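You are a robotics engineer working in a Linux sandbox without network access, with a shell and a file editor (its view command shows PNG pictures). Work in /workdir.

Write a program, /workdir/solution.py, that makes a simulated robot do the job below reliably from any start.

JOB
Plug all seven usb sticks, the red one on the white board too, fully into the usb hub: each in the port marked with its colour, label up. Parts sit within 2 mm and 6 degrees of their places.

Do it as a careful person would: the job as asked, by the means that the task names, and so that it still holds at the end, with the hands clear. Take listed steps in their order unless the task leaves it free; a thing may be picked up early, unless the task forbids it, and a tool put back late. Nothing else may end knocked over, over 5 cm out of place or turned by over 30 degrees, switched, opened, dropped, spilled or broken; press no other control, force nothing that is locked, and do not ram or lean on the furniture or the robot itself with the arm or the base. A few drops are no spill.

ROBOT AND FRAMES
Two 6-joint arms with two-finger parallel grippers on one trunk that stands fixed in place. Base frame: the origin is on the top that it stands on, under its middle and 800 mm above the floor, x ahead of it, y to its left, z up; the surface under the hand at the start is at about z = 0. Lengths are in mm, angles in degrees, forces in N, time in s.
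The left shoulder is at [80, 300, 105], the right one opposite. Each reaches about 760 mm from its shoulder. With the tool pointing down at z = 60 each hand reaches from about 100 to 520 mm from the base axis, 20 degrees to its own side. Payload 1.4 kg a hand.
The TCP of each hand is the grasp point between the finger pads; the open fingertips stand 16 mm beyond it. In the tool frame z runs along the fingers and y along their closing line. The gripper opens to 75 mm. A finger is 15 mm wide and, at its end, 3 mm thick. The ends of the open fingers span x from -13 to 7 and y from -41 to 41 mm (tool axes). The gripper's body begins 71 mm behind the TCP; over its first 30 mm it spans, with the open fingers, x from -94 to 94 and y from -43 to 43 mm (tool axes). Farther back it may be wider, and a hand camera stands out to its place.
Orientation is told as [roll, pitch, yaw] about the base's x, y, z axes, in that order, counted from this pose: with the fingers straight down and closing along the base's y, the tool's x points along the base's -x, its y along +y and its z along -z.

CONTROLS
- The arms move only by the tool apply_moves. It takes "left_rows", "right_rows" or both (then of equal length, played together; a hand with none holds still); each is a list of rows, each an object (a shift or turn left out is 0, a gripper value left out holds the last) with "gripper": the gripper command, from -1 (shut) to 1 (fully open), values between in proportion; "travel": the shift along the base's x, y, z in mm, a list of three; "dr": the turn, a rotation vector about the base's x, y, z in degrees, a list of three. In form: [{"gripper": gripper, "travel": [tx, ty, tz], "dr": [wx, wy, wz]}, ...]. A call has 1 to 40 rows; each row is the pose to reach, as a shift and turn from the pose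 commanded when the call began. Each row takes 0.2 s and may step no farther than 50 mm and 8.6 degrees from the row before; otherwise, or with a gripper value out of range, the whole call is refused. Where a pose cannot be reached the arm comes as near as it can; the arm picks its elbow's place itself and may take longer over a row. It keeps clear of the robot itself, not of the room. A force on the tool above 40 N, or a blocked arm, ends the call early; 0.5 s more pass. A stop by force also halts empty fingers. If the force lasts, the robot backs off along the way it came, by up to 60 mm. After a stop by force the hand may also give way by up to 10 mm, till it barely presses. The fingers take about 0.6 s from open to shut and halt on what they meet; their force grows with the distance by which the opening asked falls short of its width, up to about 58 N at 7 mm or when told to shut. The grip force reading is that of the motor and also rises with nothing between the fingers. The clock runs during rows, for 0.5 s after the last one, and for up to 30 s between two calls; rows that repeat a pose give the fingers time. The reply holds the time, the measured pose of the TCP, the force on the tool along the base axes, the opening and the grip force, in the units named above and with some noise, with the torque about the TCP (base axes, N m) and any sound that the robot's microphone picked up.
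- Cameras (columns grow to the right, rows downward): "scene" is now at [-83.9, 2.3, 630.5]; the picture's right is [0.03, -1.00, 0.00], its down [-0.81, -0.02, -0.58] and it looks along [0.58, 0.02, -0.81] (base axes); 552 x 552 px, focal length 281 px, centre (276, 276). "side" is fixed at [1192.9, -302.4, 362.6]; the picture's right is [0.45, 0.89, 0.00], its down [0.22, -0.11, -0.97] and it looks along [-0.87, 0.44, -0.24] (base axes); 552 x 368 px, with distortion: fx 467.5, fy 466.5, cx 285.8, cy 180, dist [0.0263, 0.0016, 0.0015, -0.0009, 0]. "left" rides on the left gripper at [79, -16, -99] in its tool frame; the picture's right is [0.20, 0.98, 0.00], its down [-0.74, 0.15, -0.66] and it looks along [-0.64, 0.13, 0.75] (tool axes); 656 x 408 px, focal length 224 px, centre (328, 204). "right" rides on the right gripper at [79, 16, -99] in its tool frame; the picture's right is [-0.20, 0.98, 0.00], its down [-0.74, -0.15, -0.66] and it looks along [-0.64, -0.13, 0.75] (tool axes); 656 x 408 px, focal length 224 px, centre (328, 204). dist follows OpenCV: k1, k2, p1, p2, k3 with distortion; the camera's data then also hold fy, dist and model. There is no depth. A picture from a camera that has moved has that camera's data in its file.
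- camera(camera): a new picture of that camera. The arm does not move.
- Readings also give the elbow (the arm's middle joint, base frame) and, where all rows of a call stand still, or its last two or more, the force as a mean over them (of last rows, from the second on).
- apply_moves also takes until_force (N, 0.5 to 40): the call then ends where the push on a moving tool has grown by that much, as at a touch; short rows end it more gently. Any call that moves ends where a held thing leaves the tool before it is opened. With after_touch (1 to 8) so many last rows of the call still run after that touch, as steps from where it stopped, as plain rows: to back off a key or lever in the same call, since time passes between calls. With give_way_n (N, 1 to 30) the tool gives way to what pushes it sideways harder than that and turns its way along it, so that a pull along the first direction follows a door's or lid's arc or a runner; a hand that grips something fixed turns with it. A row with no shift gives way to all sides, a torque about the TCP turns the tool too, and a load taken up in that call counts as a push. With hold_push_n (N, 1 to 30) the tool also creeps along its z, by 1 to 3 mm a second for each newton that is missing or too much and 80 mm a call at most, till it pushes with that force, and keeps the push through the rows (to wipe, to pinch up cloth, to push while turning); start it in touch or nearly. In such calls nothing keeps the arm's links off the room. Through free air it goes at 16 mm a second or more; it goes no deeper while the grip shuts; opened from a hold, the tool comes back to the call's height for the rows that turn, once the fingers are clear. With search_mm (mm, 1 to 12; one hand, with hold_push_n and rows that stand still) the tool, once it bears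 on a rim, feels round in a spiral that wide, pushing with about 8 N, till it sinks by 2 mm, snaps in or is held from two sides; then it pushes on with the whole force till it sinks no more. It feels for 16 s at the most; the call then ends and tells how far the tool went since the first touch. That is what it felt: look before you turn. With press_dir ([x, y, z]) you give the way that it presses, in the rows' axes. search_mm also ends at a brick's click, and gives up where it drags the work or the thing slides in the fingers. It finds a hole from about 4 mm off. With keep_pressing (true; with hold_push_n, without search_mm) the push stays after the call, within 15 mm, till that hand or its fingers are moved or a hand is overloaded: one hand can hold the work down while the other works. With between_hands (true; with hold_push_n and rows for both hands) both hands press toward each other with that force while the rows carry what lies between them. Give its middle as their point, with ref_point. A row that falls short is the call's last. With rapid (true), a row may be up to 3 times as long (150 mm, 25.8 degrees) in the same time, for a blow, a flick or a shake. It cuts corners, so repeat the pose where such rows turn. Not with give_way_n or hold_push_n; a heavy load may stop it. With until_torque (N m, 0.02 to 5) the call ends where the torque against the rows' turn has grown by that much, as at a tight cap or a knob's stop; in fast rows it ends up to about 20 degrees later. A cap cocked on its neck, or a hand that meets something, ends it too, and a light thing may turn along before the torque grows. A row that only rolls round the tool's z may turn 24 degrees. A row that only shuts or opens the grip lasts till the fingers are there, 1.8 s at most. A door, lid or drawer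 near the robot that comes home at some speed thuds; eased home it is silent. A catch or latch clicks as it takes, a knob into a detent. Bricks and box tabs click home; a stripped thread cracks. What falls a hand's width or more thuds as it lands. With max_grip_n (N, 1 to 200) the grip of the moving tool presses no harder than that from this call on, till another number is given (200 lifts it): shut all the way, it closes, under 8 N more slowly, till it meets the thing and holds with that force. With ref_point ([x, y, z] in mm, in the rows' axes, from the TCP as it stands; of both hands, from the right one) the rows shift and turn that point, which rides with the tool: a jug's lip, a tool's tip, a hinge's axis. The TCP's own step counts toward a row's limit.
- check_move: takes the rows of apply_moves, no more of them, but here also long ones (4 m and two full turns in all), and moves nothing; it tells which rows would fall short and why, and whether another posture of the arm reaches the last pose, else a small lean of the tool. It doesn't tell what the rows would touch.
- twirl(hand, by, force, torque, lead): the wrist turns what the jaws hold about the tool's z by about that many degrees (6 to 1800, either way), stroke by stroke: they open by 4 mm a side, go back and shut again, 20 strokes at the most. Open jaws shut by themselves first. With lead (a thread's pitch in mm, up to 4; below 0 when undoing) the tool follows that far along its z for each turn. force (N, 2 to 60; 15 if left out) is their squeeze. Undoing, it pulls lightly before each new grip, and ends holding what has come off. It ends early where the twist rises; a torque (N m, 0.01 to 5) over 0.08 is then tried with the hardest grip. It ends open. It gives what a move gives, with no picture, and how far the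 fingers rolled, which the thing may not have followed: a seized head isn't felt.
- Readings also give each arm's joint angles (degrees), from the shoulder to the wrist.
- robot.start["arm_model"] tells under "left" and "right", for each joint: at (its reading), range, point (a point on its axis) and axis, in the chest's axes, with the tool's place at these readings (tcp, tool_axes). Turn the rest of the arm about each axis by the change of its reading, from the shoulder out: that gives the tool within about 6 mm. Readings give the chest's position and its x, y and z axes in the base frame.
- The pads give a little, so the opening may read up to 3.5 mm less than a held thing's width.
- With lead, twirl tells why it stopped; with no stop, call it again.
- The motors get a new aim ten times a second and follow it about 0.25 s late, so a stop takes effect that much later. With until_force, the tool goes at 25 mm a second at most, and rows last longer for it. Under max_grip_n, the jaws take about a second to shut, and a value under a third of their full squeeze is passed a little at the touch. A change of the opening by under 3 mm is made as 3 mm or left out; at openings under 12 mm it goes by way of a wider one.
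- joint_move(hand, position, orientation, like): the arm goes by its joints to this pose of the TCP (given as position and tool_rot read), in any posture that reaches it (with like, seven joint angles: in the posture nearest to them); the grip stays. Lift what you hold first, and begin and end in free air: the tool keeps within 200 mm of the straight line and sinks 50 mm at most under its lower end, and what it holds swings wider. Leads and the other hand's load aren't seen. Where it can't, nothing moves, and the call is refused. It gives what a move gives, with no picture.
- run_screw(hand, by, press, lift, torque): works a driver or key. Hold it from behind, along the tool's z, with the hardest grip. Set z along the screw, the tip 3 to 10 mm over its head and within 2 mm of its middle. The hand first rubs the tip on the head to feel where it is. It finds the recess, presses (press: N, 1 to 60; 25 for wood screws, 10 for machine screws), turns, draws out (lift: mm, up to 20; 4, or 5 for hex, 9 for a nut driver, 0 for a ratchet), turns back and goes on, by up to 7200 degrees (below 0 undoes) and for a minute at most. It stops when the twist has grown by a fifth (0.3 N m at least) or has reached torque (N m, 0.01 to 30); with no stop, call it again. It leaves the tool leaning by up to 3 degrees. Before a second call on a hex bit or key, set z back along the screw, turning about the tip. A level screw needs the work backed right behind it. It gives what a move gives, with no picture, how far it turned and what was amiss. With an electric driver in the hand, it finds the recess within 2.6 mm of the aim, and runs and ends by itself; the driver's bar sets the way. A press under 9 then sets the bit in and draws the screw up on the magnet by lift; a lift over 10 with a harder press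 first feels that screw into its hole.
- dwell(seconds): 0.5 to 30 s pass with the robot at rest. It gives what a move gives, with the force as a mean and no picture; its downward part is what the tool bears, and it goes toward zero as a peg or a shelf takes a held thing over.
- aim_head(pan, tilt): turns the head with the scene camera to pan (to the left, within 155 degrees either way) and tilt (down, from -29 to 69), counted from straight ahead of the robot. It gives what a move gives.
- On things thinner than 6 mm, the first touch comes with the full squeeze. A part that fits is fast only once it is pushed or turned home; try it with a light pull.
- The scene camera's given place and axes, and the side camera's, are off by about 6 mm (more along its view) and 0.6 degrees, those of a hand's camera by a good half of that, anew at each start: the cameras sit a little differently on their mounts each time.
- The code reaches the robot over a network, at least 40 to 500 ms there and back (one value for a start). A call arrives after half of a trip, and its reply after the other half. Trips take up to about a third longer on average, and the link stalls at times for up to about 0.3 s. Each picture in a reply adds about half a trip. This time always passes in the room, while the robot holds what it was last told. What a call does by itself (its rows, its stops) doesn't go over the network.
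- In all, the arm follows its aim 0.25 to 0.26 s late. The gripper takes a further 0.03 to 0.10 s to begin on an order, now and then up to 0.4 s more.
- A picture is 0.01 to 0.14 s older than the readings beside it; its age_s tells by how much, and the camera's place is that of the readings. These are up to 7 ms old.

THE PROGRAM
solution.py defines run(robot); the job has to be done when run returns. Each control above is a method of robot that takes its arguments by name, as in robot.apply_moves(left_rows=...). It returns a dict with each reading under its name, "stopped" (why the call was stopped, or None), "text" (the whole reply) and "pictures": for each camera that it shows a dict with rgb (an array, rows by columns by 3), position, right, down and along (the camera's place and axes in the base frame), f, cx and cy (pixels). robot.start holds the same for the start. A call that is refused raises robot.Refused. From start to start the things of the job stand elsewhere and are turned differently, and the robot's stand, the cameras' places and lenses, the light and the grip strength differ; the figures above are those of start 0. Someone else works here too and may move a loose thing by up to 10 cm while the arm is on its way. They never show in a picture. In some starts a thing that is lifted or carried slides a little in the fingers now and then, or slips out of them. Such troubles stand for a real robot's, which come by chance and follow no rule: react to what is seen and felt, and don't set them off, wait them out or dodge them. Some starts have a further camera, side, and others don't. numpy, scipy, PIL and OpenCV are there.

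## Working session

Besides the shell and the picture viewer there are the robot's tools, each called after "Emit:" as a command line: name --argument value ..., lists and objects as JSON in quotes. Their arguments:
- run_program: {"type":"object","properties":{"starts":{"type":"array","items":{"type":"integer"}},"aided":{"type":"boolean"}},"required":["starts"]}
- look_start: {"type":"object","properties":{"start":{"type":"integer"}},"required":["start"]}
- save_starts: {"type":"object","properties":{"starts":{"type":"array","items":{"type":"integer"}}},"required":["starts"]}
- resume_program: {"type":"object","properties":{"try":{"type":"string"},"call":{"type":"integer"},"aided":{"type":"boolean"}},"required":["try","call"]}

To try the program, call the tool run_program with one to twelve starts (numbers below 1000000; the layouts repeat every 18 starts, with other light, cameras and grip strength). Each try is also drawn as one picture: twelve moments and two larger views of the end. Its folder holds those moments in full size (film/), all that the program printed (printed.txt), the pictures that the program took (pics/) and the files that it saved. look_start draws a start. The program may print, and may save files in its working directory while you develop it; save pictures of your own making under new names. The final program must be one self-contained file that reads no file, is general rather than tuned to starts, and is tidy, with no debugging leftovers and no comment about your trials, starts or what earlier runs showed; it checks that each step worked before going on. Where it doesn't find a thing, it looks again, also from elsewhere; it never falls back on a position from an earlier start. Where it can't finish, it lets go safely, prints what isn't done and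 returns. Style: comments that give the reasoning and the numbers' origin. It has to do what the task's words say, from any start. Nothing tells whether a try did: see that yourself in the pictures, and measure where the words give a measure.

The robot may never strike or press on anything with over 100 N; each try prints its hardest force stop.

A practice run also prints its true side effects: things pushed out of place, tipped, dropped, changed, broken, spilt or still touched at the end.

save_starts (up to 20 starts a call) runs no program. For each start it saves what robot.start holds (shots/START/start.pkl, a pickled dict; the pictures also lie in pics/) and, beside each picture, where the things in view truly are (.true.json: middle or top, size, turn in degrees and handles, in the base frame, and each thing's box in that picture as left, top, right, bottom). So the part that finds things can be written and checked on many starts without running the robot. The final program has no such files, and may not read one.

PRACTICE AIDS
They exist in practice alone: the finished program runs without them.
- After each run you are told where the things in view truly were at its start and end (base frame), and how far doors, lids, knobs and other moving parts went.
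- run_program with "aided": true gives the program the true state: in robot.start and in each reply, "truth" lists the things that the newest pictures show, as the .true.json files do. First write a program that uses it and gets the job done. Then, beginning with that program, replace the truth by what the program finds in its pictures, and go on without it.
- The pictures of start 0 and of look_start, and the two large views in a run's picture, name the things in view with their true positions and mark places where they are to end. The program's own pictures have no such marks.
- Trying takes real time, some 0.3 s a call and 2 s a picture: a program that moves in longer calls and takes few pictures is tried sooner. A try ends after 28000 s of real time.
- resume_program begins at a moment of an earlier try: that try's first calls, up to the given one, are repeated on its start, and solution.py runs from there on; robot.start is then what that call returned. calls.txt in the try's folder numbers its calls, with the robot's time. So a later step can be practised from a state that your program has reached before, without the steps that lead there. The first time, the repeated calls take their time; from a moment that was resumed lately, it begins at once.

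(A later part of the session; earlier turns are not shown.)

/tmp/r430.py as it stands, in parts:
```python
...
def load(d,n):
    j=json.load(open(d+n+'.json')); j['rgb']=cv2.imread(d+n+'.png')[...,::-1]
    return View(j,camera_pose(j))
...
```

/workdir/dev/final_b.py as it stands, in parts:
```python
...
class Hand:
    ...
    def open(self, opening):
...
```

View /workdir/runs/036_start465/film.png

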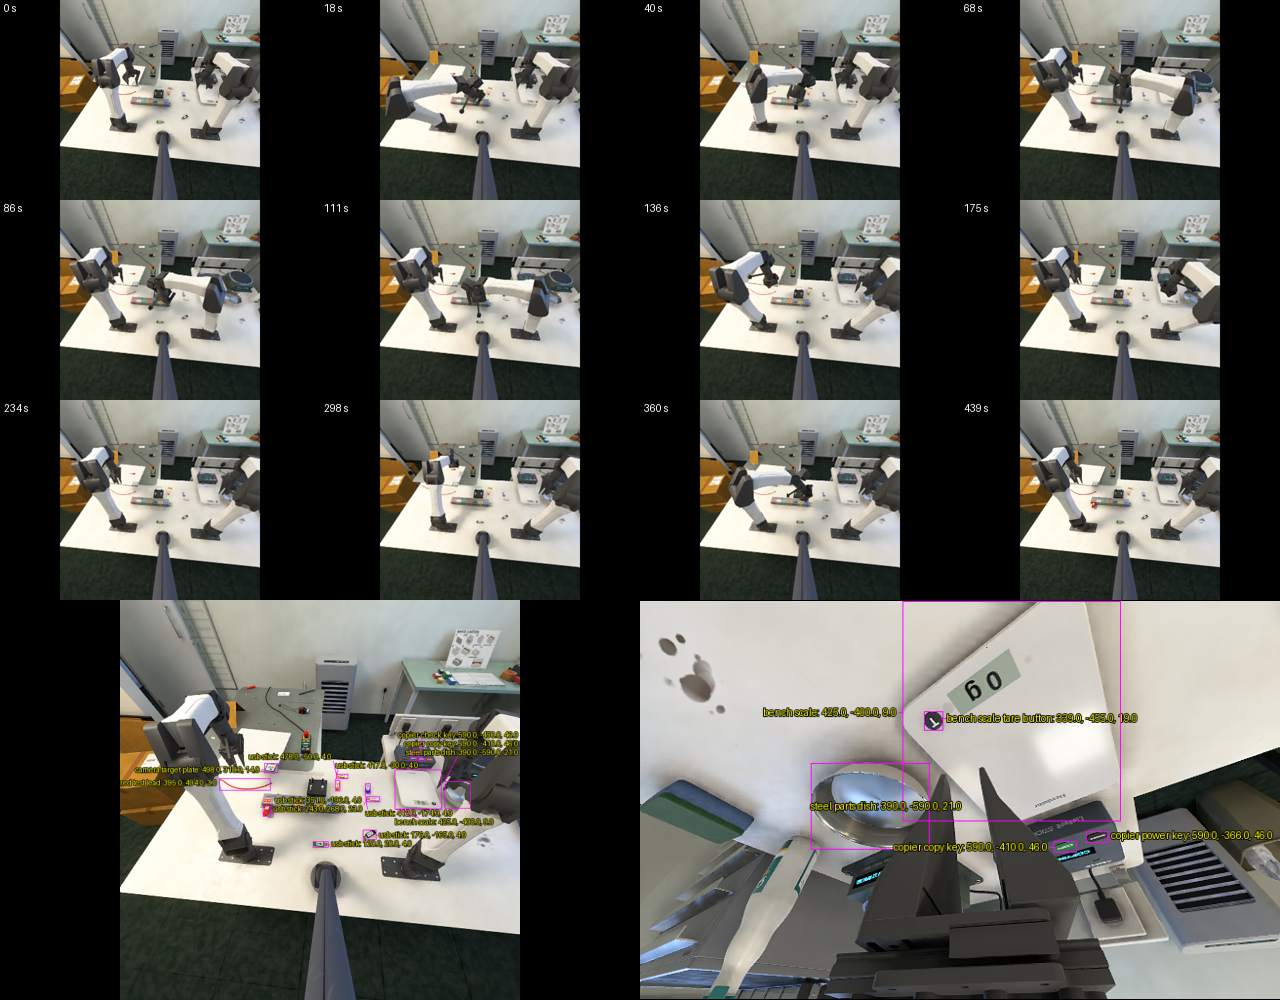

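```bash
cd /workdir; python3 - <<'E'
import json,glob
seen={}
for f in sorted(glob.glob('shots/3/pics/*.true.json')+glob.glob('shots/3/*.true.json')):
    d=json.load(open(f))
    d=d if isinstance(d,list) else d.get('things',d)
    for t in d:
        c=t.get('centre') or t.get('middle') or t.get('top')
        if c and c[0]>480 and c[1]>-100: seen[(t['name'],tuple(c))]=t.get('size')
for k,v in seen.items(): print(k,v)
E
cat dev/p1.py dev/p2.py
```

```text
('usb stick', (668.0, 342.0, 17.0)) [57.0, 20.0, 9.0]
('camera target plate', (514.0, 281.0, 14.0)) [54.0, 54.0, 2.0]
# ---------------------------------------------------------------------------- geometry

FINGERS_DOWN = np.diag([-1.0, 1.0, -1.0])


def frame(position=(0, 0, 0), roll=0.0, pitch=0.0, yaw=0.0):
    T = np.eye(4)
    T[:3, :3] = Rotation.from_euler("xyz", (roll, pitch, yaw), degrees=True).as_matrix()
    T[:3, 3] = position
    return T


def tool_frame(position, roll=0.0, pitch=0.0, yaw=0.0):
    T = frame(position, roll, pitch, yaw)
    T[:3, :3] = T[:3, :3] @ FINGERS_DOWN
    return T


def inv(T):
    out = np.eye(4)
    out[:3, :3] = T[:3, :3].T
    out[:3, 3] = -T[:3, :3].T @ T[:3, 3]
    return out


def carry(T, points):
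    return np.asarray(points, float) @ T[:3, :3].T + T[:3, 3]


def nudge(x):
    """The frame for a shift (mm) and a rotation vector (degrees)."""
    T = np.eye(4)
    T[:3, :3] = cv2.Rodrigues(np.radians(np.asarray(x[3:6], float)))[0]
    T[:3, 3] = x[:3]
    return T


def turn_of(R):
    return Rotation.from_matrix(R[:3, :3]).as_rotvec(degrees=True)


def offset(T):
    """The inverse of nudge."""
    return np.r_[T[:3, 3], turn_of(T)]


def gap(goal, now):
    """Shift and turn along the base axes that lead from one pose to another."""
    return np.r_[goal[:3, 3] - now[:3, 3], turn_of(goal[:3, :3] @ now[:3, :3].T)]


def moved(T, step):
    """The inverse of gap."""
    out = nudge(np.r_[0, 0, 0, step[3:]]) @ T
    out[:3, 3] = T[:3, 3] + step[:3]
    return out


def heading(T):
    return float(np.degrees(np.arctan2(T[1, 0], T[0, 0])))


def wrap(angle):
    return (angle + 180.0) % 360.0 - 180.0


def raised(T, dz):
    return frame((0, 0, dz)) @ T


def back(T, distance):
    """A tool pose, drawn back along the fingers."""
    return T @ frame((0, 0, -distance))


def fingers(shape, opening):
    """The corners of a finger part for both fingers, in the tool frame."""
    half = shape + (0, opening / 2, 0)
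    return half, half * (1, -1, 1)


def carry_each(T, points):
    """carry for a stack of frames."""
    return points @ T[..., :3, :3].swapaxes(-1, -2) + T[..., None, :3, 3]


class Chain:
    """An arm's joints, from the model that the robot gives at the start. All methods take stacks."""

    def __init__(self, model, chest):
        self.used = [i for i, axis in enumerate(model["axis"]) if np.any(axis)]
        self.at = np.array(model["at"])[self.used]
        self.low, self.high = np.array(model["range"], float)[self.used].T
        # The elbow is straight at a reading of 14 degrees. Near there a millimetre of reach is several
        # degrees of it and the arm swings, so the last 15 degrees, worth 5 mm, are left unused.
        self.low[2] = 29
        axes = np.array(model["axis"])[self.used]
        self.axes = axes / np.linalg.norm(axes, axis=1, keepdims=True)
        self.points = np.array(model["point"])[self.used] + chest
        self.tool = frame(np.array(model["tcp"]) + chest)
        self.tool[:3, :3] = Rotation.from_matrix(np.array(model["tool_axes"]).T).as_matrix()
        self.cross = np.array([np.cross(np.eye(3), axis) for axis in self.axes])
        self.foot = self.points[0, :2]

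    def forward(self, q):
        """The tool's pose, and a point and the direction of each joint's axis."""
        angles = np.radians(q - self.at)[..., None, None]
        turns = np.eye(3) + np.sin(angles) * self.cross + (1 - np.cos(angles)) * (self.cross @ self.cross)
        links = np.zeros((*turns.shape[:-2], 4, 4))
        links[..., :3, :3], links[..., 3, 3] = turns, 1
        links[..., :3, 3] = self.points - (turns @ self.points[..., None])[..., 0]
        for i in range(1, 6):
            links[..., i, :, :] = links[..., i - 1, :, :] @ links[..., i, :, :]
        points, axes = ((links[..., :3, :3] @ v[..., None])[..., 0] for v in (self.points, self.axes))
        return links[..., 5, :, :] @ self.tool, points + links[..., :3, 3], axes

    def weight_torques(self, q):
        """Torques (N m) of the links' weights, with masses (kg) usual for an arm of this size."""
        _, points, axes = self.forward(q)
        torques = np.zeros(np.shape(q))
        for last, ends, mass in ((1, [1, 2], 1.5), (2, [2, 3], 1.0), (3, [4], 0.45), (5, [5], 0.9)):
            arm = (points[..., ends, :].mean(-2, keepdims=True) - points) / 1000
            torques += 9.81 * mass * (axes[..., 1] * arm[..., 0] - axes[..., 0] * arm[..., 1]) * (np.arange(6) <= last)
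        return torques

    def first_guess(self, T):
        """The starting posture, swung toward the tool pose T."""
        wrist = carry_each(T, np.array([(-44, 0, -170)]))[..., 0, :2] - self.foot
        bearing = np.degrees(np.arctan2(wrist[..., 1], wrist[..., 0]))
        yaw = np.degrees(np.arctan2(-T[..., 1, 0], -T[..., 0, 0]))
        q = np.tile(self.at, (*bearing.shape, 1))
        q[..., 0], q[..., 5] = bearing * self.axes[0, 2], wrap(yaw - bearing) * np.sign(self.axes[5, 2])
        return q

    def solve(self, T, q, bend=lambda q: 0, margin=0.0):
        """The joint angles from q on that come nearest to T, and the miss in mm or degrees.

        bend(q) is what the true angles have over q. The joints keep margin degrees from their limits.
        """
        low, high = self.low + margin, self.high - margin
        q = np.clip(np.broadcast_to(q, (*T.shape[:-2], 6)), low, high)
        for _ in range(18):
            now, points, axes = self.forward(q + bend(q))
            turn = np.degrees(np.cross(now[..., :3, :3], T[..., :3, :3], axis=-2).sum(-1) / 2)
            miss = np.concatenate([T[..., :3, 3] - now[..., :3, 3], turn], -1)
            size = np.linalg.norm(miss, axis=-1)
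            if size.max() < 0.02:
                break
            J = np.concatenate([np.radians(np.cross(axes, now[..., None, :3, 3] - points)), axes], -1)
            pull = (J @ miss[..., None])[..., 0]
            J[((q <= low) & (pull < 0)) | ((q >= high) & (pull > 0))] = 0
            damping = (0.001 + 0.01 * size)[..., None, None] * np.eye(6)
            step = np.linalg.solve(J @ J.swapaxes(-1, -2) + damping, J @ miss[..., None])[..., 0]
            q = np.clip(q + step / np.maximum(1, np.abs(step).max(-1, keepdims=True) / 25), low, high)
        return q, size
# ---------------------------------------------------------------------------- pictures

BLUR = 0.6  # px; the width of an edge in a sharp picture
HUE_GAIN = 2.2


def camera_pose(picture):
    T = frame(picture["position"])
    axes = np.c_[picture["right"], picture["down"], picture["along"]]
    T[:3, :3] = Rotation.from_matrix(axes).as_matrix()
    return T


class View:
    """A picture, the pose of its camera and the pixels that the gripper covers."""

    def __init__(self, picture, pose):
        self.rgb = np.asarray(picture["rgb"], np.float32)
        self.f = picture["f"]
        self.centre = np.array([picture["cx"], picture["cy"]]) - 0.5
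        self.pose = pose
        self.hidden = np.zeros(self.rgb.shape[:2], np.uint8)

    def project(self, T, points):
        """Pixels of points in a frame whose pose in the camera's frame is T."""
        q = carry(T, points)
        return q[..., :2] / np.maximum(q[..., 2:], 5.0) * self.f + self.centre

    def pixels(self, points):
        return self.project(inv(self.pose), points)

    def rays(self, box):
        u, v = np.meshgrid(np.arange(box[0], box[2]), np.arange(box[1], box[3]))
        return np.stack([(u - self.centre[0]) / self.f, (v - self.centre[1]) / self.f,
                         np.ones(u.shape)], -1)

    def box_round(self, uv, margin=0):
        """The box round some pixels, cut to the picture, or None if little of it is left."""
        low = np.maximum(np.floor(uv.min(0)) - margin, 0).astype(int)
        high = np.minimum(np.ceil(uv.max(0)) + margin + 1, self.hidden.shape[::-1]).astype(int)
        return (*low, *high) if (high - low).min() > 4 else None

    def hide(self, T, corners, margin):
        """Marks the pixels of a convex body, as far as it is in front of the camera."""
        corners = np.asarray(corners, float)
        points = np.linspace(corners[:, None], corners, 12).reshape(-1, 3)
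        points = points[carry(T, points)[:, 2] > 5]
        if len(points):
            hull = cv2.convexHull(np.round(self.project(T, points)).astype(np.int32))
            cv2.fillConvexPoly(self.hidden, hull, 1)
            cv2.polylines(self.hidden, [hull], True, 1, 2 * margin)

    def without(self, bodies, margin):
        """The view with some bodies hidden, each given by its corners in the base frame."""
        view = copy.copy(self)
        view.hidden = self.hidden.copy()
        for corners in bodies:
            view.hide(inv(self.pose), corners, margin)
        return view

    def flatten(self, z, x_range, y_range, step):
        """The picture laid onto a level plane (rows along x), and where that is valid."""
        x, y = np.meshgrid(np.arange(*x_range, step), np.arange(*y_range, step), indexing="ij")
        uv = self.pixels(np.stack([x, y, np.full(x.shape, z)], -1)).astype(np.float32)
        image = cv2.remap(self.rgb, uv, None, cv2.INTER_LINEAR, borderMode=cv2.BORDER_REPLICATE)
        return image, cv2.remap(1 - self.hidden, uv, None, cv2.INTER_NEAREST) > 0


def cut(image, box):
    return image[box[1]:box[3], box[0]:box[2]]


def on_plane(T, rays, axis, level):
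    """Where rays meet a plane of the frame whose pose in the camera's frame is T."""
    back = inv(T)
    d = rays @ back[:3, :3].T
    reach = (level - back[axis, 3]) / np.where(np.abs(d[..., axis]) < 1e-4, 1e-4, d[..., axis])
    return back[:3, 3] + d * np.abs(reach)[..., None]


def cover(distance, blur):
    """How much of each pixel a shape covers, given the signed distance from its outline."""
    slope = np.hypot(*np.gradient(distance))
    return ndtr(-distance / (np.maximum(slope, 1e-3) * blur))


def band(x, half, blur):
    return ndtr((half - x) / blur) - ndtr((-half - x) / blur)


def rounded_box(x, y, half_x, half_y, radius):
    qx, qy = np.abs(x) - half_x + radius, np.abs(y) - half_y + radius
    return np.hypot(np.maximum(qx, 0), np.maximum(qy, 0)) + np.minimum(np.maximum(qx, qy), 0) - radius


def high_pass(image, mask, sigma):
    """The image less its local mean over the mask: shading and soft shadows drop out."""
    weight = mask.astype(np.float32)[..., None]
    sums = cv2.GaussianBlur(np.dstack([image * weight, weight]), (0, 0), sigma)
    return (image - sums[..., :-1] / (sums[..., -1:] + 1e-6)) * weight


def contrast(image, mask, sigma):
    """Local colour ratios, which are the same in light and in shade; hue counts more than brightness."""
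    logs = np.log(np.asarray(image, np.float32) + 25)
    return high_pass(HUE_GAIN * logs - (HUE_GAIN - 1) * logs.mean(-1, keepdims=True), mask, sigma)


def likeness(image, mask, template, weights):
    """How like the template each place of the image is: 1 for the same, 0 for unrelated.

    Unlike a correlation, this also asks for the right strength of contrast. A place that is
    mostly hidden scores low.
    """
    energy = (template ** 2).sum(-1) * weights
    product = cv2.matchTemplate(image, template * weights[..., None], cv2.TM_CCORR)
    energies = cv2.matchTemplate(np.dstack([(image ** 2).sum(-1), mask.astype(np.float32)]),
                                 np.dstack([weights, energy]), cv2.TM_CCORR)
    return 2 * product / np.maximum(energies, 1.5 * energy.sum() + 1e-3)


def within(spread, fixed=np.zeros(6)):
    """The stiffness that keeps a pose within spread (mm, degrees), and a sum of its parts fixed."""
    return np.diag(1 / np.asarray(spread, float) ** 2) + 100 * np.outer(fixed, fixed)


def match_layers(patches, T, stiffness, prior, rounds):
    """Moves the pose T until drawn layers explain the picture's patches best.

    A patch is (pixel colours, draw), where draw(T) gives one column per layer. The layers'
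    colours are solved anew at each step, so light and colour cast do not matter. stiffness
    ties T to the pose prior. Returns the pose, its information matrix, and each patch's layer
    colours and misfit.
    """
    weights = [np.ones((len(colours), 1)) for colours, _ in patches]
    for _ in range(rounds):
        information, pull, results = np.zeros((6, 6)), np.zeros(6), []
        for k, (colours, draw) in enumerate(patches):
            layers = draw(T)
            for _ in range(2):
                weighted = layers * weights[k]
                solver = np.linalg.solve(weighted.T @ layers + 1e-3 * np.eye(layers.shape[1]), weighted.T)
                paint = solver @ colours
                rest = colours - layers @ paint
                size = np.sqrt((rest ** 2).mean(1, keepdims=True))
                noise = 1.5 * np.median(size) + 0.02 * colours.std(0).mean() + 0.3
                weights[k] = 1 / (1 + (size / (3 * noise)) ** 2)
            J = []
            for step in 0.02 * np.eye(6):
                change = (draw(T @ nudge(step)) - layers) @ paint / 0.02
                J.append((change - layers @ (solver @ change)).ravel())
            J = np.array(J)
            # Neighbouring pixels and the three channels err together: count one in 30.
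            trusted = J * np.repeat(weights[k][:, 0], 3) / (30 * noise ** 2)
            information += trusted @ J.T
            pull += trusted @ rest.ravel()
            results.append((paint, np.sqrt((rest ** 2).mean() / (colours.var(0).mean() + 1e-6))))
        step = np.linalg.solve(information + stiffness, pull - stiffness @ offset(inv(prior) @ T))
        T = T @ nudge(step)
        if np.abs(step).max() < 0.02:
            break
    return T, information, results


# ---------------------------------------------------------------------------- the hub

class Mark:
    """A printed rectangle with a white rim on the hub's front (normal 0) or top (normal 2)."""

    def __init__(self, centre, normal, half, rim, tint, text):
        self.centre, self.normal, self.half = np.array(centre, float), normal, np.array(half)
        self.rim, self.tint, self.text = rim, np.array(tint), text

    def local(self, T, rays):
        hit = on_plane(T, rays, self.normal, self.centre[self.normal]) - self.centre
        return hit[..., 1], hit[..., 2 - self.normal]

    def layers(self, T, rays):
        a, b = self.local(T, rays)
        blur_a, blur_b = (np.hypot(*np.gradient(c)) * BLUR for c in (a, b))
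        shapes = [band(a, ha, blur_a) * band(b, hb, blur_b) for ha, hb in (self.half, self.half - self.rim)]
        return np.stack([np.ones(a.shape), *shapes, a / 20], -1)

    def window(self, view, T):
        """Box, rays and mask of the pixels round the rim; None if they are mostly unseen."""
        corners = np.zeros((4, 3))
        corners[:, [1, 2 - self.normal]] = np.array([(1, 1), (1, -1), (-1, -1), (-1, 1)]) * (self.half + 1.9)
        corners += self.centre
        sight = inv(T)[:3, 3] - self.centre
        facing = sight[self.normal] * (self.normal - 1) / np.linalg.norm(sight)
        uv = view.project(T, corners)
        box = view.box_round(uv)
        if facing < 0.2 or box is None or uv.min() < 0 or (uv >= view.hidden.shape[::-1]).any():
            return None
        rays = view.rays(box)
        a, b = np.abs(self.local(T, rays))
        mask = (a < self.half[0] + 1.9) & (b < self.half[1] + 1.9)
        mask &= (a > self.half[0] - self.rim - 1.6) | (b > self.text)
        seen = mask & (cut(view.hidden, box) == 0)
        return (box, rays, seen) if seen.sum() > max(40, 0.7 * mask.sum()) else None


def port_y(colour, order):
    return (3 - order.index(colour)) * PORT_PITCH


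def hub_marks(order):
    marks = []
    for colour in order:
        y = port_y(colour, order)
        marks += [Mark((-0.1, y, PORT_Z), 0, (7.24, 3.6), 1.45, (0, 0, 0), -1),
                  Mark((0, y, PORT_Z + 14.0), 0, (17.95, 6.16), 1.29, TINT[colour], 3.6),
                  Mark((14.26, y, PORT_Z + 23.15), 2, (18.14, 9.95), 1.7, TINT[colour], 6.0)]
    return marks


def mark_scores(view, T, mark, radius):
    """The correlation of a drawn mark with the picture, for shifts up to radius."""
    window = mark.window(view, T)
    if window is None:
        return None
    box, rays, mask = window
    # The hub's grey is about half as bright as the white rims.
    drawn = mark.layers(T, rays)[..., :3] @ np.array([np.full(3, 0.5), np.full(3, 0.5), mark.tint - 1])
    padded = cv2.copyMakeBorder(view.rgb, *[radius] * 4, cv2.BORDER_REPLICATE)
    area = cut(padded, np.array(box) + (0, 0, 2 * radius, 2 * radius))
    scores = cv2.matchTemplate(area, drawn.astype(np.float32), cv2.TM_CCOEFF_NORMED,
                               mask=mask.astype(np.float32))
    return np.clip(np.nan_to_num(scores, posinf=0, neginf=0), 0, 1)


def fit_hub(view, T, marks, radius):
    """The hub's pose in the camera's frame, its information matrix and a score, or None.

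    T is a guess that is good to radius pixels. The marks first vote for a common shift and
    turn of the picture, then each finds its own place, and last all rims are fitted at once.
    """
    for radius in (radius, 3):
        found = [(mark, scores) for mark in marks for scores in [mark_scores(view, T, mark, radius)]
                 if scores is not None]
        if len(found) < 4:
            return None
        centres = np.array([mark.centre for mark, _ in found])
        uv = view.project(T, centres)
        across = (uv - uv.mean(0))[:, ::-1] * (-1, 1)
        widened = [cv2.dilate(scores, np.ones((5, 5))) ** 3 for _, scores in found]
        best = (-1.0, None)
        for twist in np.linspace(-1, 1, 9) * radius / 400:
            for zoom in np.linspace(-1, 1, 5) * radius / 400:
                shifts = twist * across + zoom * (uv - uv.mean(0))
                votes = sum(cv2.warpAffine(w, np.c_[np.eye(2), -shift], w.shape) for w, shift in zip(widened, shifts))
                if votes.max() > best[0]:
                    best = (votes.max(), shifts + cv2.minMaxLoc(votes)[3])
        good, places, score = [], [], 0.0
        for k, ((_, scores), expected) in enumerate(zip(found, best[1])):
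            v, u = np.indices(scores.shape)
            _, peak, _, at = cv2.minMaxLoc(scores * (np.hypot(u - expected[0], v - expected[1]) < 4.5))
            if peak > 0.6:
                good.append(k)
                places.append(uv[k] + at - radius)
                score += max(0.0, peak - 0.75)
        if len(good) < 4:
            return None
        middle = frame(centres[good].mean(0))

        def misses(x):
            moved = T @ middle @ nudge(x) @ inv(middle)
            return np.r_[(view.project(moved, centres[good]) - places).ravel(), x / (10, 10, 10, 2, 2, 2)]

        T = T @ middle @ nudge(least_squares(misses, np.zeros(6), loss="soft_l1").x) @ inv(middle)
    patches = []
    for k in good:
        window = found[k][0].window(view, T)
        if window is not None:
            box, rays, mask = window
            patches.append((cut(view.rgb, box)[mask], lambda P, m=found[k][0], r=rays, s=mask: m.layers(P, r)[s]))
    for _ in range(2):
        if len(patches) < 4:
            return None
        T, information, results = match_layers(patches, T, within((10, 10, 10, 2, 2, 2)), T, 4)
        patches = [patch for patch, (_, misfit) in zip(patches, results) if misfit < 0.5]
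    return (T, information, score) if len(patches) >= 4 else None


def find_hub(view):
    """The hub's rough pose and the order of its colours from a far picture, or None.

    The picture is laid onto the plane of the hub's top. There the hub is a row of seven
    labels, each of another colour, in front of a grey strip that serves to cancel the light.
    """
    step, corner = 2.0, np.array([60, -450])
    image, _ = view.flatten(HUB_SIZE[2], (corner[0], 560), (corner[1], 450), step)
    mean = np.log(cv2.blur(image, (13, 7)) + 5)
    contrast = mean - np.roll(cv2.blur(mean, (15, 1)), -10, 0)
    # White letters cover 0.2 to 0.5 of a label, and the hub's grey is 0.66 of white.
    tints = np.array([TINT[c] for c in COLOURS], np.float32)[:, None, None]
    scores = np.max([np.exp(-((contrast - np.log((white + (1 - white) * tints) / 0.66)) ** 2).sum(-1) / 0.2)
                     for white in (0.2, 0.35, 0.5)], 0)
    size = scores.shape[:0:-1]
    best = (0.75, None)
    for yaw in np.arange(-15, 16):
        shifts = np.outer((3 - np.arange(7)) * PORT_PITCH / step, frame(yaw=yaw)[1::-1, 1])
        slots = np.array([[cv2.warpAffine(score, np.c_[np.eye(2), -shift], size) for score in scores]
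                          for shift in shifts])
        u, v = cv2.minMaxLoc(slots.max(0).sum(0) + slots.max(1).sum(0))[3]
        chosen = linear_sum_assignment(-slots[:, :, v, u])
        score = slots[:, :, v, u][chosen].mean()
        if score > best[0]:
            pose = frame((*(corner + step * np.array([v, u])), 0), yaw=yaw) @ frame((-14.26, 0, 0))
            best = (score, (pose, tuple(COLOURS[k] for k in chosen[1])))
    return best[1]
```

```bash
cd /workdir; cat dev/p3.py
```

```text
# ---------------------------------------------------------------------------- the sticks

def arc(x, y, half_x, half_y, first, last):
    angles = np.radians(np.linspace(first, last, 9))
    return np.c_[x + half_x * np.cos(angles), y + half_y * np.sin(angles)]


# The pen strokes of the white stick's label, in the stick's frame. That stick has the table's
# colour, so its lettering is most of what there is to see.
LETTERS = (arc(-9.75, 0, 2.25, 2.1, -130, 130), arc(-15.15, 0, 2.3, 2.1, 0, 360),
           np.r_[[(-19.05, 2.1), (-19.05, -2.1)], arc(-20.5, -0.9, 1.9, 1.2, 270, 90), [(-19.05, 0.3)]],
           np.array([(-24.0, -2.1), (-25.55, 0.3), (-25.55, 2.1), (-25.55, 0.3), (-27.1, -2.1)]))
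STROKES = np.concatenate([np.stack([line[:-1], line[1:]], 1) for line in LETTERS])
# A stick that has fallen may show the camera its underside, may stand on a long edge, or both.
# Its kind is its colour with these endings; its pose is told as if it lay the right way up.
UNDERSIDE, ON_EDGE = " underside", " on edge"
PLUG_TIP = frame((PLUG_LENGTH, 0, 0))


def paper_of(colour):
    return np.array((1, 0.97, 0.75) if colour == "red" else (1, 1, 1))


def stick_corners(margin=0.0):
    return np.array([(x, y, z) for x in (-BODY_LENGTH - margin, PLUG_LENGTH + margin)
                     for y in (-BODY_HALF_WIDTH - margin, BODY_HALF_WIDTH + margin)
                     for z in (-BODY_HALF_HEIGHT, BODY_HALF_HEIGHT)])


def on_axis(port, depth):
    """The pose of a stick that is in line with a port, its tip at some depth."""
    return port @ frame((depth - PLUG_LENGTH, 0, 0))


def stick_at(middle, yaw):
    return frame(middle, yaw=yaw) @ frame((-STICK_MIDDLE, 0, 0))


def middle_of(S):
    return carry(S, (STICK_MIDDLE, 0, 0))


def on_edge(S, roll):
    return S @ frame((0, 0, EDGE_RISE / 2), roll=roll)


class StickDrawing:
    """How much of each pixel the parts of a stick cover, for its pose T in the camera's frame."""

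    def __init__(self, T, rays, kind, blur):
        side = np.sign(inv(T)[1, 3])
        T = on_edge(T, -90 * side) if ON_EDGE in kind else T
        self.level = on_plane(T, rays, 2, 0)
        self.rise = on_plane(T, rays, 2, 1) - self.level
        self.colour = colour = kind.split()[0]
        top, low = BODY_HALF_HEIGHT, PLUG_HALF_HEIGHT
        top_edge, plug_top = self.body_edge(top), self.plug_edge(low)
        upper = np.minimum(top_edge, self.body_edge(low))
        plug = np.minimum(plug_top, np.minimum(self.plug_edge(0), self.plug_edge(-low)))
        if ON_EDGE in kind:
            # From straight above, only the narrow sides of body and plug are left to see.
            for y in (8, 0):
                x, _, z = np.moveaxis(on_plane(T, rays, 1, -side * y), -1, 0)
                upper = np.minimum(upper, rounded_box(x + BODY_LENGTH / 2 - y / 4, z, BODY_LENGTH / 2 - y / 4, top, 2))
                plug = np.minimum(plug, rounded_box(x - PLUG_LENGTH / 2, z, PLUG_LENGTH / 2, low, 0.3))
        whole = np.minimum(upper, np.minimum(self.body_edge(-0.6), self.body_edge(-3.3)))
        self.outline = np.minimum(whole, plug)
        # The body's upper half hides the plug, and the plug hides the body's lower half.
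        upper, plug = cover(upper, blur), cover(plug, blur)
        self.plug, self.plug_top = plug * (1 - upper), cover(plug_top, blur) * (1 - upper)
        self.body = upper + (cover(whole, blur) - upper) * (1 - plug)
        self.ground = 1 - self.body - self.plug
        self.top = cover(top_edge + 0.1, blur)
        # The picture's blur in mm, along and across the stick.
        self.smear = [blur * np.median(np.hypot(*np.gradient(c[::2, ::2]))) / 2 for c in self.at(0)]
        x, y = self.at(low)
        self.windows = self.spot(x - 7.4, np.abs(y) - 3.0, 0.85, 0.93) * (1 - upper)
        self.x, self.y = x, y = self.at(top)
        self.hole = self.spot(x + 39.35, y - (-3.0 if UNDERSIDE in kind else 3.0), 1.0, 1.0)
        self.unknown, self.text = np.zeros(x.shape, bool), np.zeros(x.shape)
        if UNDERSIDE in kind:
            self.label = self.windows = np.zeros(x.shape)
            return
        if colour == "red":
            # Its label is a blank pad, 1.1 mm thick.
            pad = [rounded_box(a + 8.1, b, 7.75, 6.9, 1.0) for a, b in ((x, y), self.at(top + 1.1))]
            self.label = cover(np.minimum(*pad), blur)
            return
        self.label = cover(rounded_box(x - LABEL_X, y, 13.3, 6.8, 1.2), blur)
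        self.text = 0.4 * self.spot(x - LABEL_X, y, 9.7, 2.6)
        if colour != "white":
            self.unknown = rounded_box(x - LABEL_X, y, 11.5, 4.8, 2.0) < 0
        elif np.mean(self.smear) < 1.3:
            self.text = 0.85 * self.lettering()

    def at(self, z):
        return np.moveaxis((self.level + self.rise * z)[..., :2], -1, 0)

    def body_edge(self, z):
        x, y = self.at(z)
        half = BODY_LENGTH / 2
        return rounded_box(x + half, y, half, BODY_HALF_WIDTH, np.where(x < -half, 7.8, 2.4))

    def plug_edge(self, z):
        x, y = self.at(z)
        return rounded_box(x - PLUG_LENGTH / 2 + 1, y, PLUG_LENGTH / 2 + 1, PLUG_HALF_WIDTH, 0.3)

    def spot(self, x, y, half_x, half_y):
        """A rectangle that may be smaller than the blur."""
        return band(x, half_x, self.smear[0]) * band(y, half_y, self.smear[1])

    def lettering(self):
        smear = np.mean(self.smear)
        near = rounded_box(self.x - LABEL_X, self.y, 10.5, 2.7, 0) < 3 * smear
        points = np.c_[self.x[near], self.y[near]][:, None] - STROKES[:, 0]
        way = STROKES[:, 1] - STROKES[:, 0]
        share = np.clip((points * way).sum(-1) / (way ** 2).sum(-1), 0, 1)
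        ink = np.zeros(near.shape)
        ink[near] = band(np.linalg.norm(points - share[..., None] * way, axis=-1).min(1), 0.45, smear)
        return ink

    def layers(self):
        """The stick's parts, with shading that changes round its sides and on the ground by them."""
        u, v = (self.x - STICK_MIDDLE) / 30, self.y / 15
        sides = self.body - self.top
        shadow = self.ground * np.exp(-np.maximum(self.outline, 0) / 2)
        return np.stack([self.top, self.top * u, self.label, self.text, self.hole, self.plug, self.plug_top,
                         self.windows, *(part * k for part in (sides, shadow) for k in (1, u, v))], -1)

    def template(self, sigma):
        """The stick's usual contrast on a grey ground (a label's brightness is 1), and weights.

        The metal plug may mirror a lamp or the dark room, so it counts for little.
        """
        tint = np.array(TINT[self.colour])
        shadow = 0.3 * np.exp(-np.maximum(self.outline, 0) / 2.5)
        image = (0.6 * self.body + 0.4 * self.top - 0.7 * self.hole)[..., None] * tint
        image += self.label[..., None] * (paper_of(self.colour) - tint)
        greys = 0.85 * self.ground * (1 - shadow) - self.text + 0.6 * self.plug - 0.5 * self.windows
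        weights = (self.outline < 4) * np.where(self.at(0)[0] < -0.5, 1, 0.15 if self.colour == "white" else 1)
        return (contrast(170 * np.maximum(image + greys[..., None], 0), np.ones(weights.shape), sigma),
                weights.astype(np.float32))


def spot_sticks(view, kind, centre, reach):
    """The likeliest poses of a stick within reach mm of centre and level with it.

    The picture is laid onto the plane of the stick's top, where only the heading is open.
    """
    camera = view.pose[:3, 3] - centre
    step = float(np.clip(np.linalg.norm(camera) / view.f * 1.3, 1.5, 2.6))
    half = int(38 / step)
    x_range, y_range = (centre[k] + np.array([-1, 1]) * (reach + half * step) for k in (0, 1))
    image, valid = view.flatten(centre[2] + BODY_HALF_HEIGHT, x_range, y_range, step)
    if valid.mean() < 0.05:
        return []
    image = contrast(image, valid, 7 / step)
    grid = np.arange(-half, half + 1) * step
    rays = np.dstack([*np.meshgrid(grid, grid, indexing="ij"), np.full((len(grid),) * 2, BODY_HALF_HEIGHT)]) - camera
    yaws = np.arange(0, 360, 15)
    scores = [likeness(image, valid, *StickDrawing(stick_at(-camera, yaw), rays, kind, 0.9).template(7 / step))
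              for yaw in yaws]
    scores, best = np.max(scores, 0), yaws[np.argmax(scores, 0)]
    rows, columns = np.nonzero((scores == cv2.dilate(scores, np.ones((half, half)))) & (scores > 0.3))
    peaks = sorted(zip(rows, columns), key=lambda at: -scores[at])[:3]
    return [stick_at(centre + (i * step - reach, j * step - reach, 0), best[i, j]) for i, j in peaks]


def match_stick(view, T, kind, radius, close=False):
    """The best likeness of a drawn stick within radius pixels of T, and the pose there.

    From close by the pattern on its top is enough, so shadows and background can be left out.
    """
    box = view.box_round(view.project(T, stick_corners(9)))
    if box is None or T[2, 3] < 40:
        return 0.0, T
    drawing, close = StickDrawing(T, view.rays(box), kind, 0.9), close and kind in COLOURS
    sigma = 1.5 if close else min(5 * view.f / T[2, 3], 6)
    template, weights = drawing.template(sigma)
    if close:
        top = (drawing.body_edge(BODY_HALF_HEIGHT) < -1) & ~drawing.unknown
        weights = top * np.where(cut(view.hidden, box), 0.2, 1).astype(np.float32)
    wide = np.array(box) + (0, 0, 2 * radius, 2 * radius)
    image, valid = (cut(cv2.copyMakeBorder(a, *[radius] * 4, cv2.BORDER_CONSTANT), wide)
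                    for a in (view.rgb, 1 - view.hidden))
    image = contrast(cv2.GaussianBlur(image, (0, 0), 0.6), valid, sigma)
    _, score, _, at = cv2.minMaxLoc(likeness(image, valid, template, weights))
    return score, frame((*((np.array(at) - radius) / view.f * T[2, 3]), 0)) @ T


def at_known_distance(T, spread):
    """The stiffness for a stick at T that may move within spread, but not along the line of sight.

    One picture tells that distance only to some millimetres, and mostly too short.
    """
    middle = np.array([STICK_MIDDLE, 0, 0])
    sight = middle - inv(T)[:3, 3]
    sight /= np.linalg.norm(sight)
    return within(spread, np.r_[sight, np.radians(np.cross(middle, sight))])


def along_sight(S, camera, normal, distance):
    """The stick S, slid along the line of sight till it has moved by distance along normal."""
    sight = middle_of(S) - camera
    return frame(sight * distance / (sight @ normal)) @ S


def fit_stick(view, T, kind, stiffness, prior=None):
    """Fits a stick whose pose T is good to about two pixels, first in a blurred picture.

    Returns the pose in the camera's frame, how dark the lettering is (0 to about 1; on the underside,
    the lanyard's hole) and the misfit, or None if too little of the stick is in sight.
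    """
    prior = T if prior is None else prior
    for blur in (1.6, 0.9):
        box = view.box_round(view.project(T, stick_corners(6)))
        if box is None:
            return None
        rays = view.rays(box)
        drawing = StickDrawing(T, rays, kind, blur)
        mask = (drawing.outline < 1.5 + blur) & ~drawing.unknown
        seen = mask & (cut(view.hidden, box) == 0)
        if seen.sum() < max(60, 0.4 * mask.sum()):
            return None
        image = cv2.GaussianBlur(view.rgb, (0, 0), np.sqrt(blur ** 2 - BLUR ** 2))
        patch = (high_pass(cut(image, box), seen, 2 + blur)[seen],
                 lambda P: high_pass(StickDrawing(P, rays, kind, blur).layers(), seen, 2 + blur)[seen])
        T, _, [(paint, misfit)] = match_layers([patch], T, stiffness, prior, 6)
    return T, -paint[4 if UNDERSIDE in kind else 3].mean() / cut(image, box)[seen].mean(), misfit


def colour_of(view, T, guess):
    """The colour of the stick at T, from the hue of its body against that of its label, if that shows."""
    box = view.box_round(view.project(T, stick_corners(4)))
    if guess not in COLOURS or box is None:
        return guess
    drawing = StickDrawing(T, view.rays(box), guess, 1.0)
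    seen = (drawing.outline < 2) & ~drawing.unknown & (cut(view.hidden, box) == 0)
    layers = np.stack([drawing.top - drawing.label, drawing.label, drawing.body - drawing.top, drawing.text,
                       drawing.plug, drawing.ground], -1)[seen]
    body, label = np.linalg.solve(layers.T @ layers + 0.01 * np.eye(6), layers.T @ cut(view.rgb, box)[seen])[:2]
    # The share of red, green and blue light that the body swallows; blur thins all three alike.
    swallowed = 1 - body / np.maximum(label / paper_of(guess), 1)
    if np.linalg.norm(swallowed) < 0.4:
        return "white"
    usual = {colour: 1 - np.array(tint) for colour, tint in TINT.items() if colour != "white"}
    return max(usual, key=lambda colour: usual[colour] @ swallowed / np.linalg.norm(usual[colour]))


def find_sticks(view, kind, centre, reach):
    """Likeness and rough pose of the things round centre that look like this stick, best first."""
    found = []
    for S in spot_sticks(view, kind, np.array(centre, float), reach):
        guesses = [inv(view.pose) @ stick_at(middle_of(S), heading(S) + turn) for turn in (-6, 0, 6, 174, 180, 186)]
        score, T = max((match_stick(view, T, kind, 4) for T in guesses), key=lambda match: match[0])
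        if score > 0.4:
            found.append((score - 0.25 * (colour_of(view, T, kind) != kind), view.pose @ T))
    return sorted(found, key=lambda entry: -entry[0])
```

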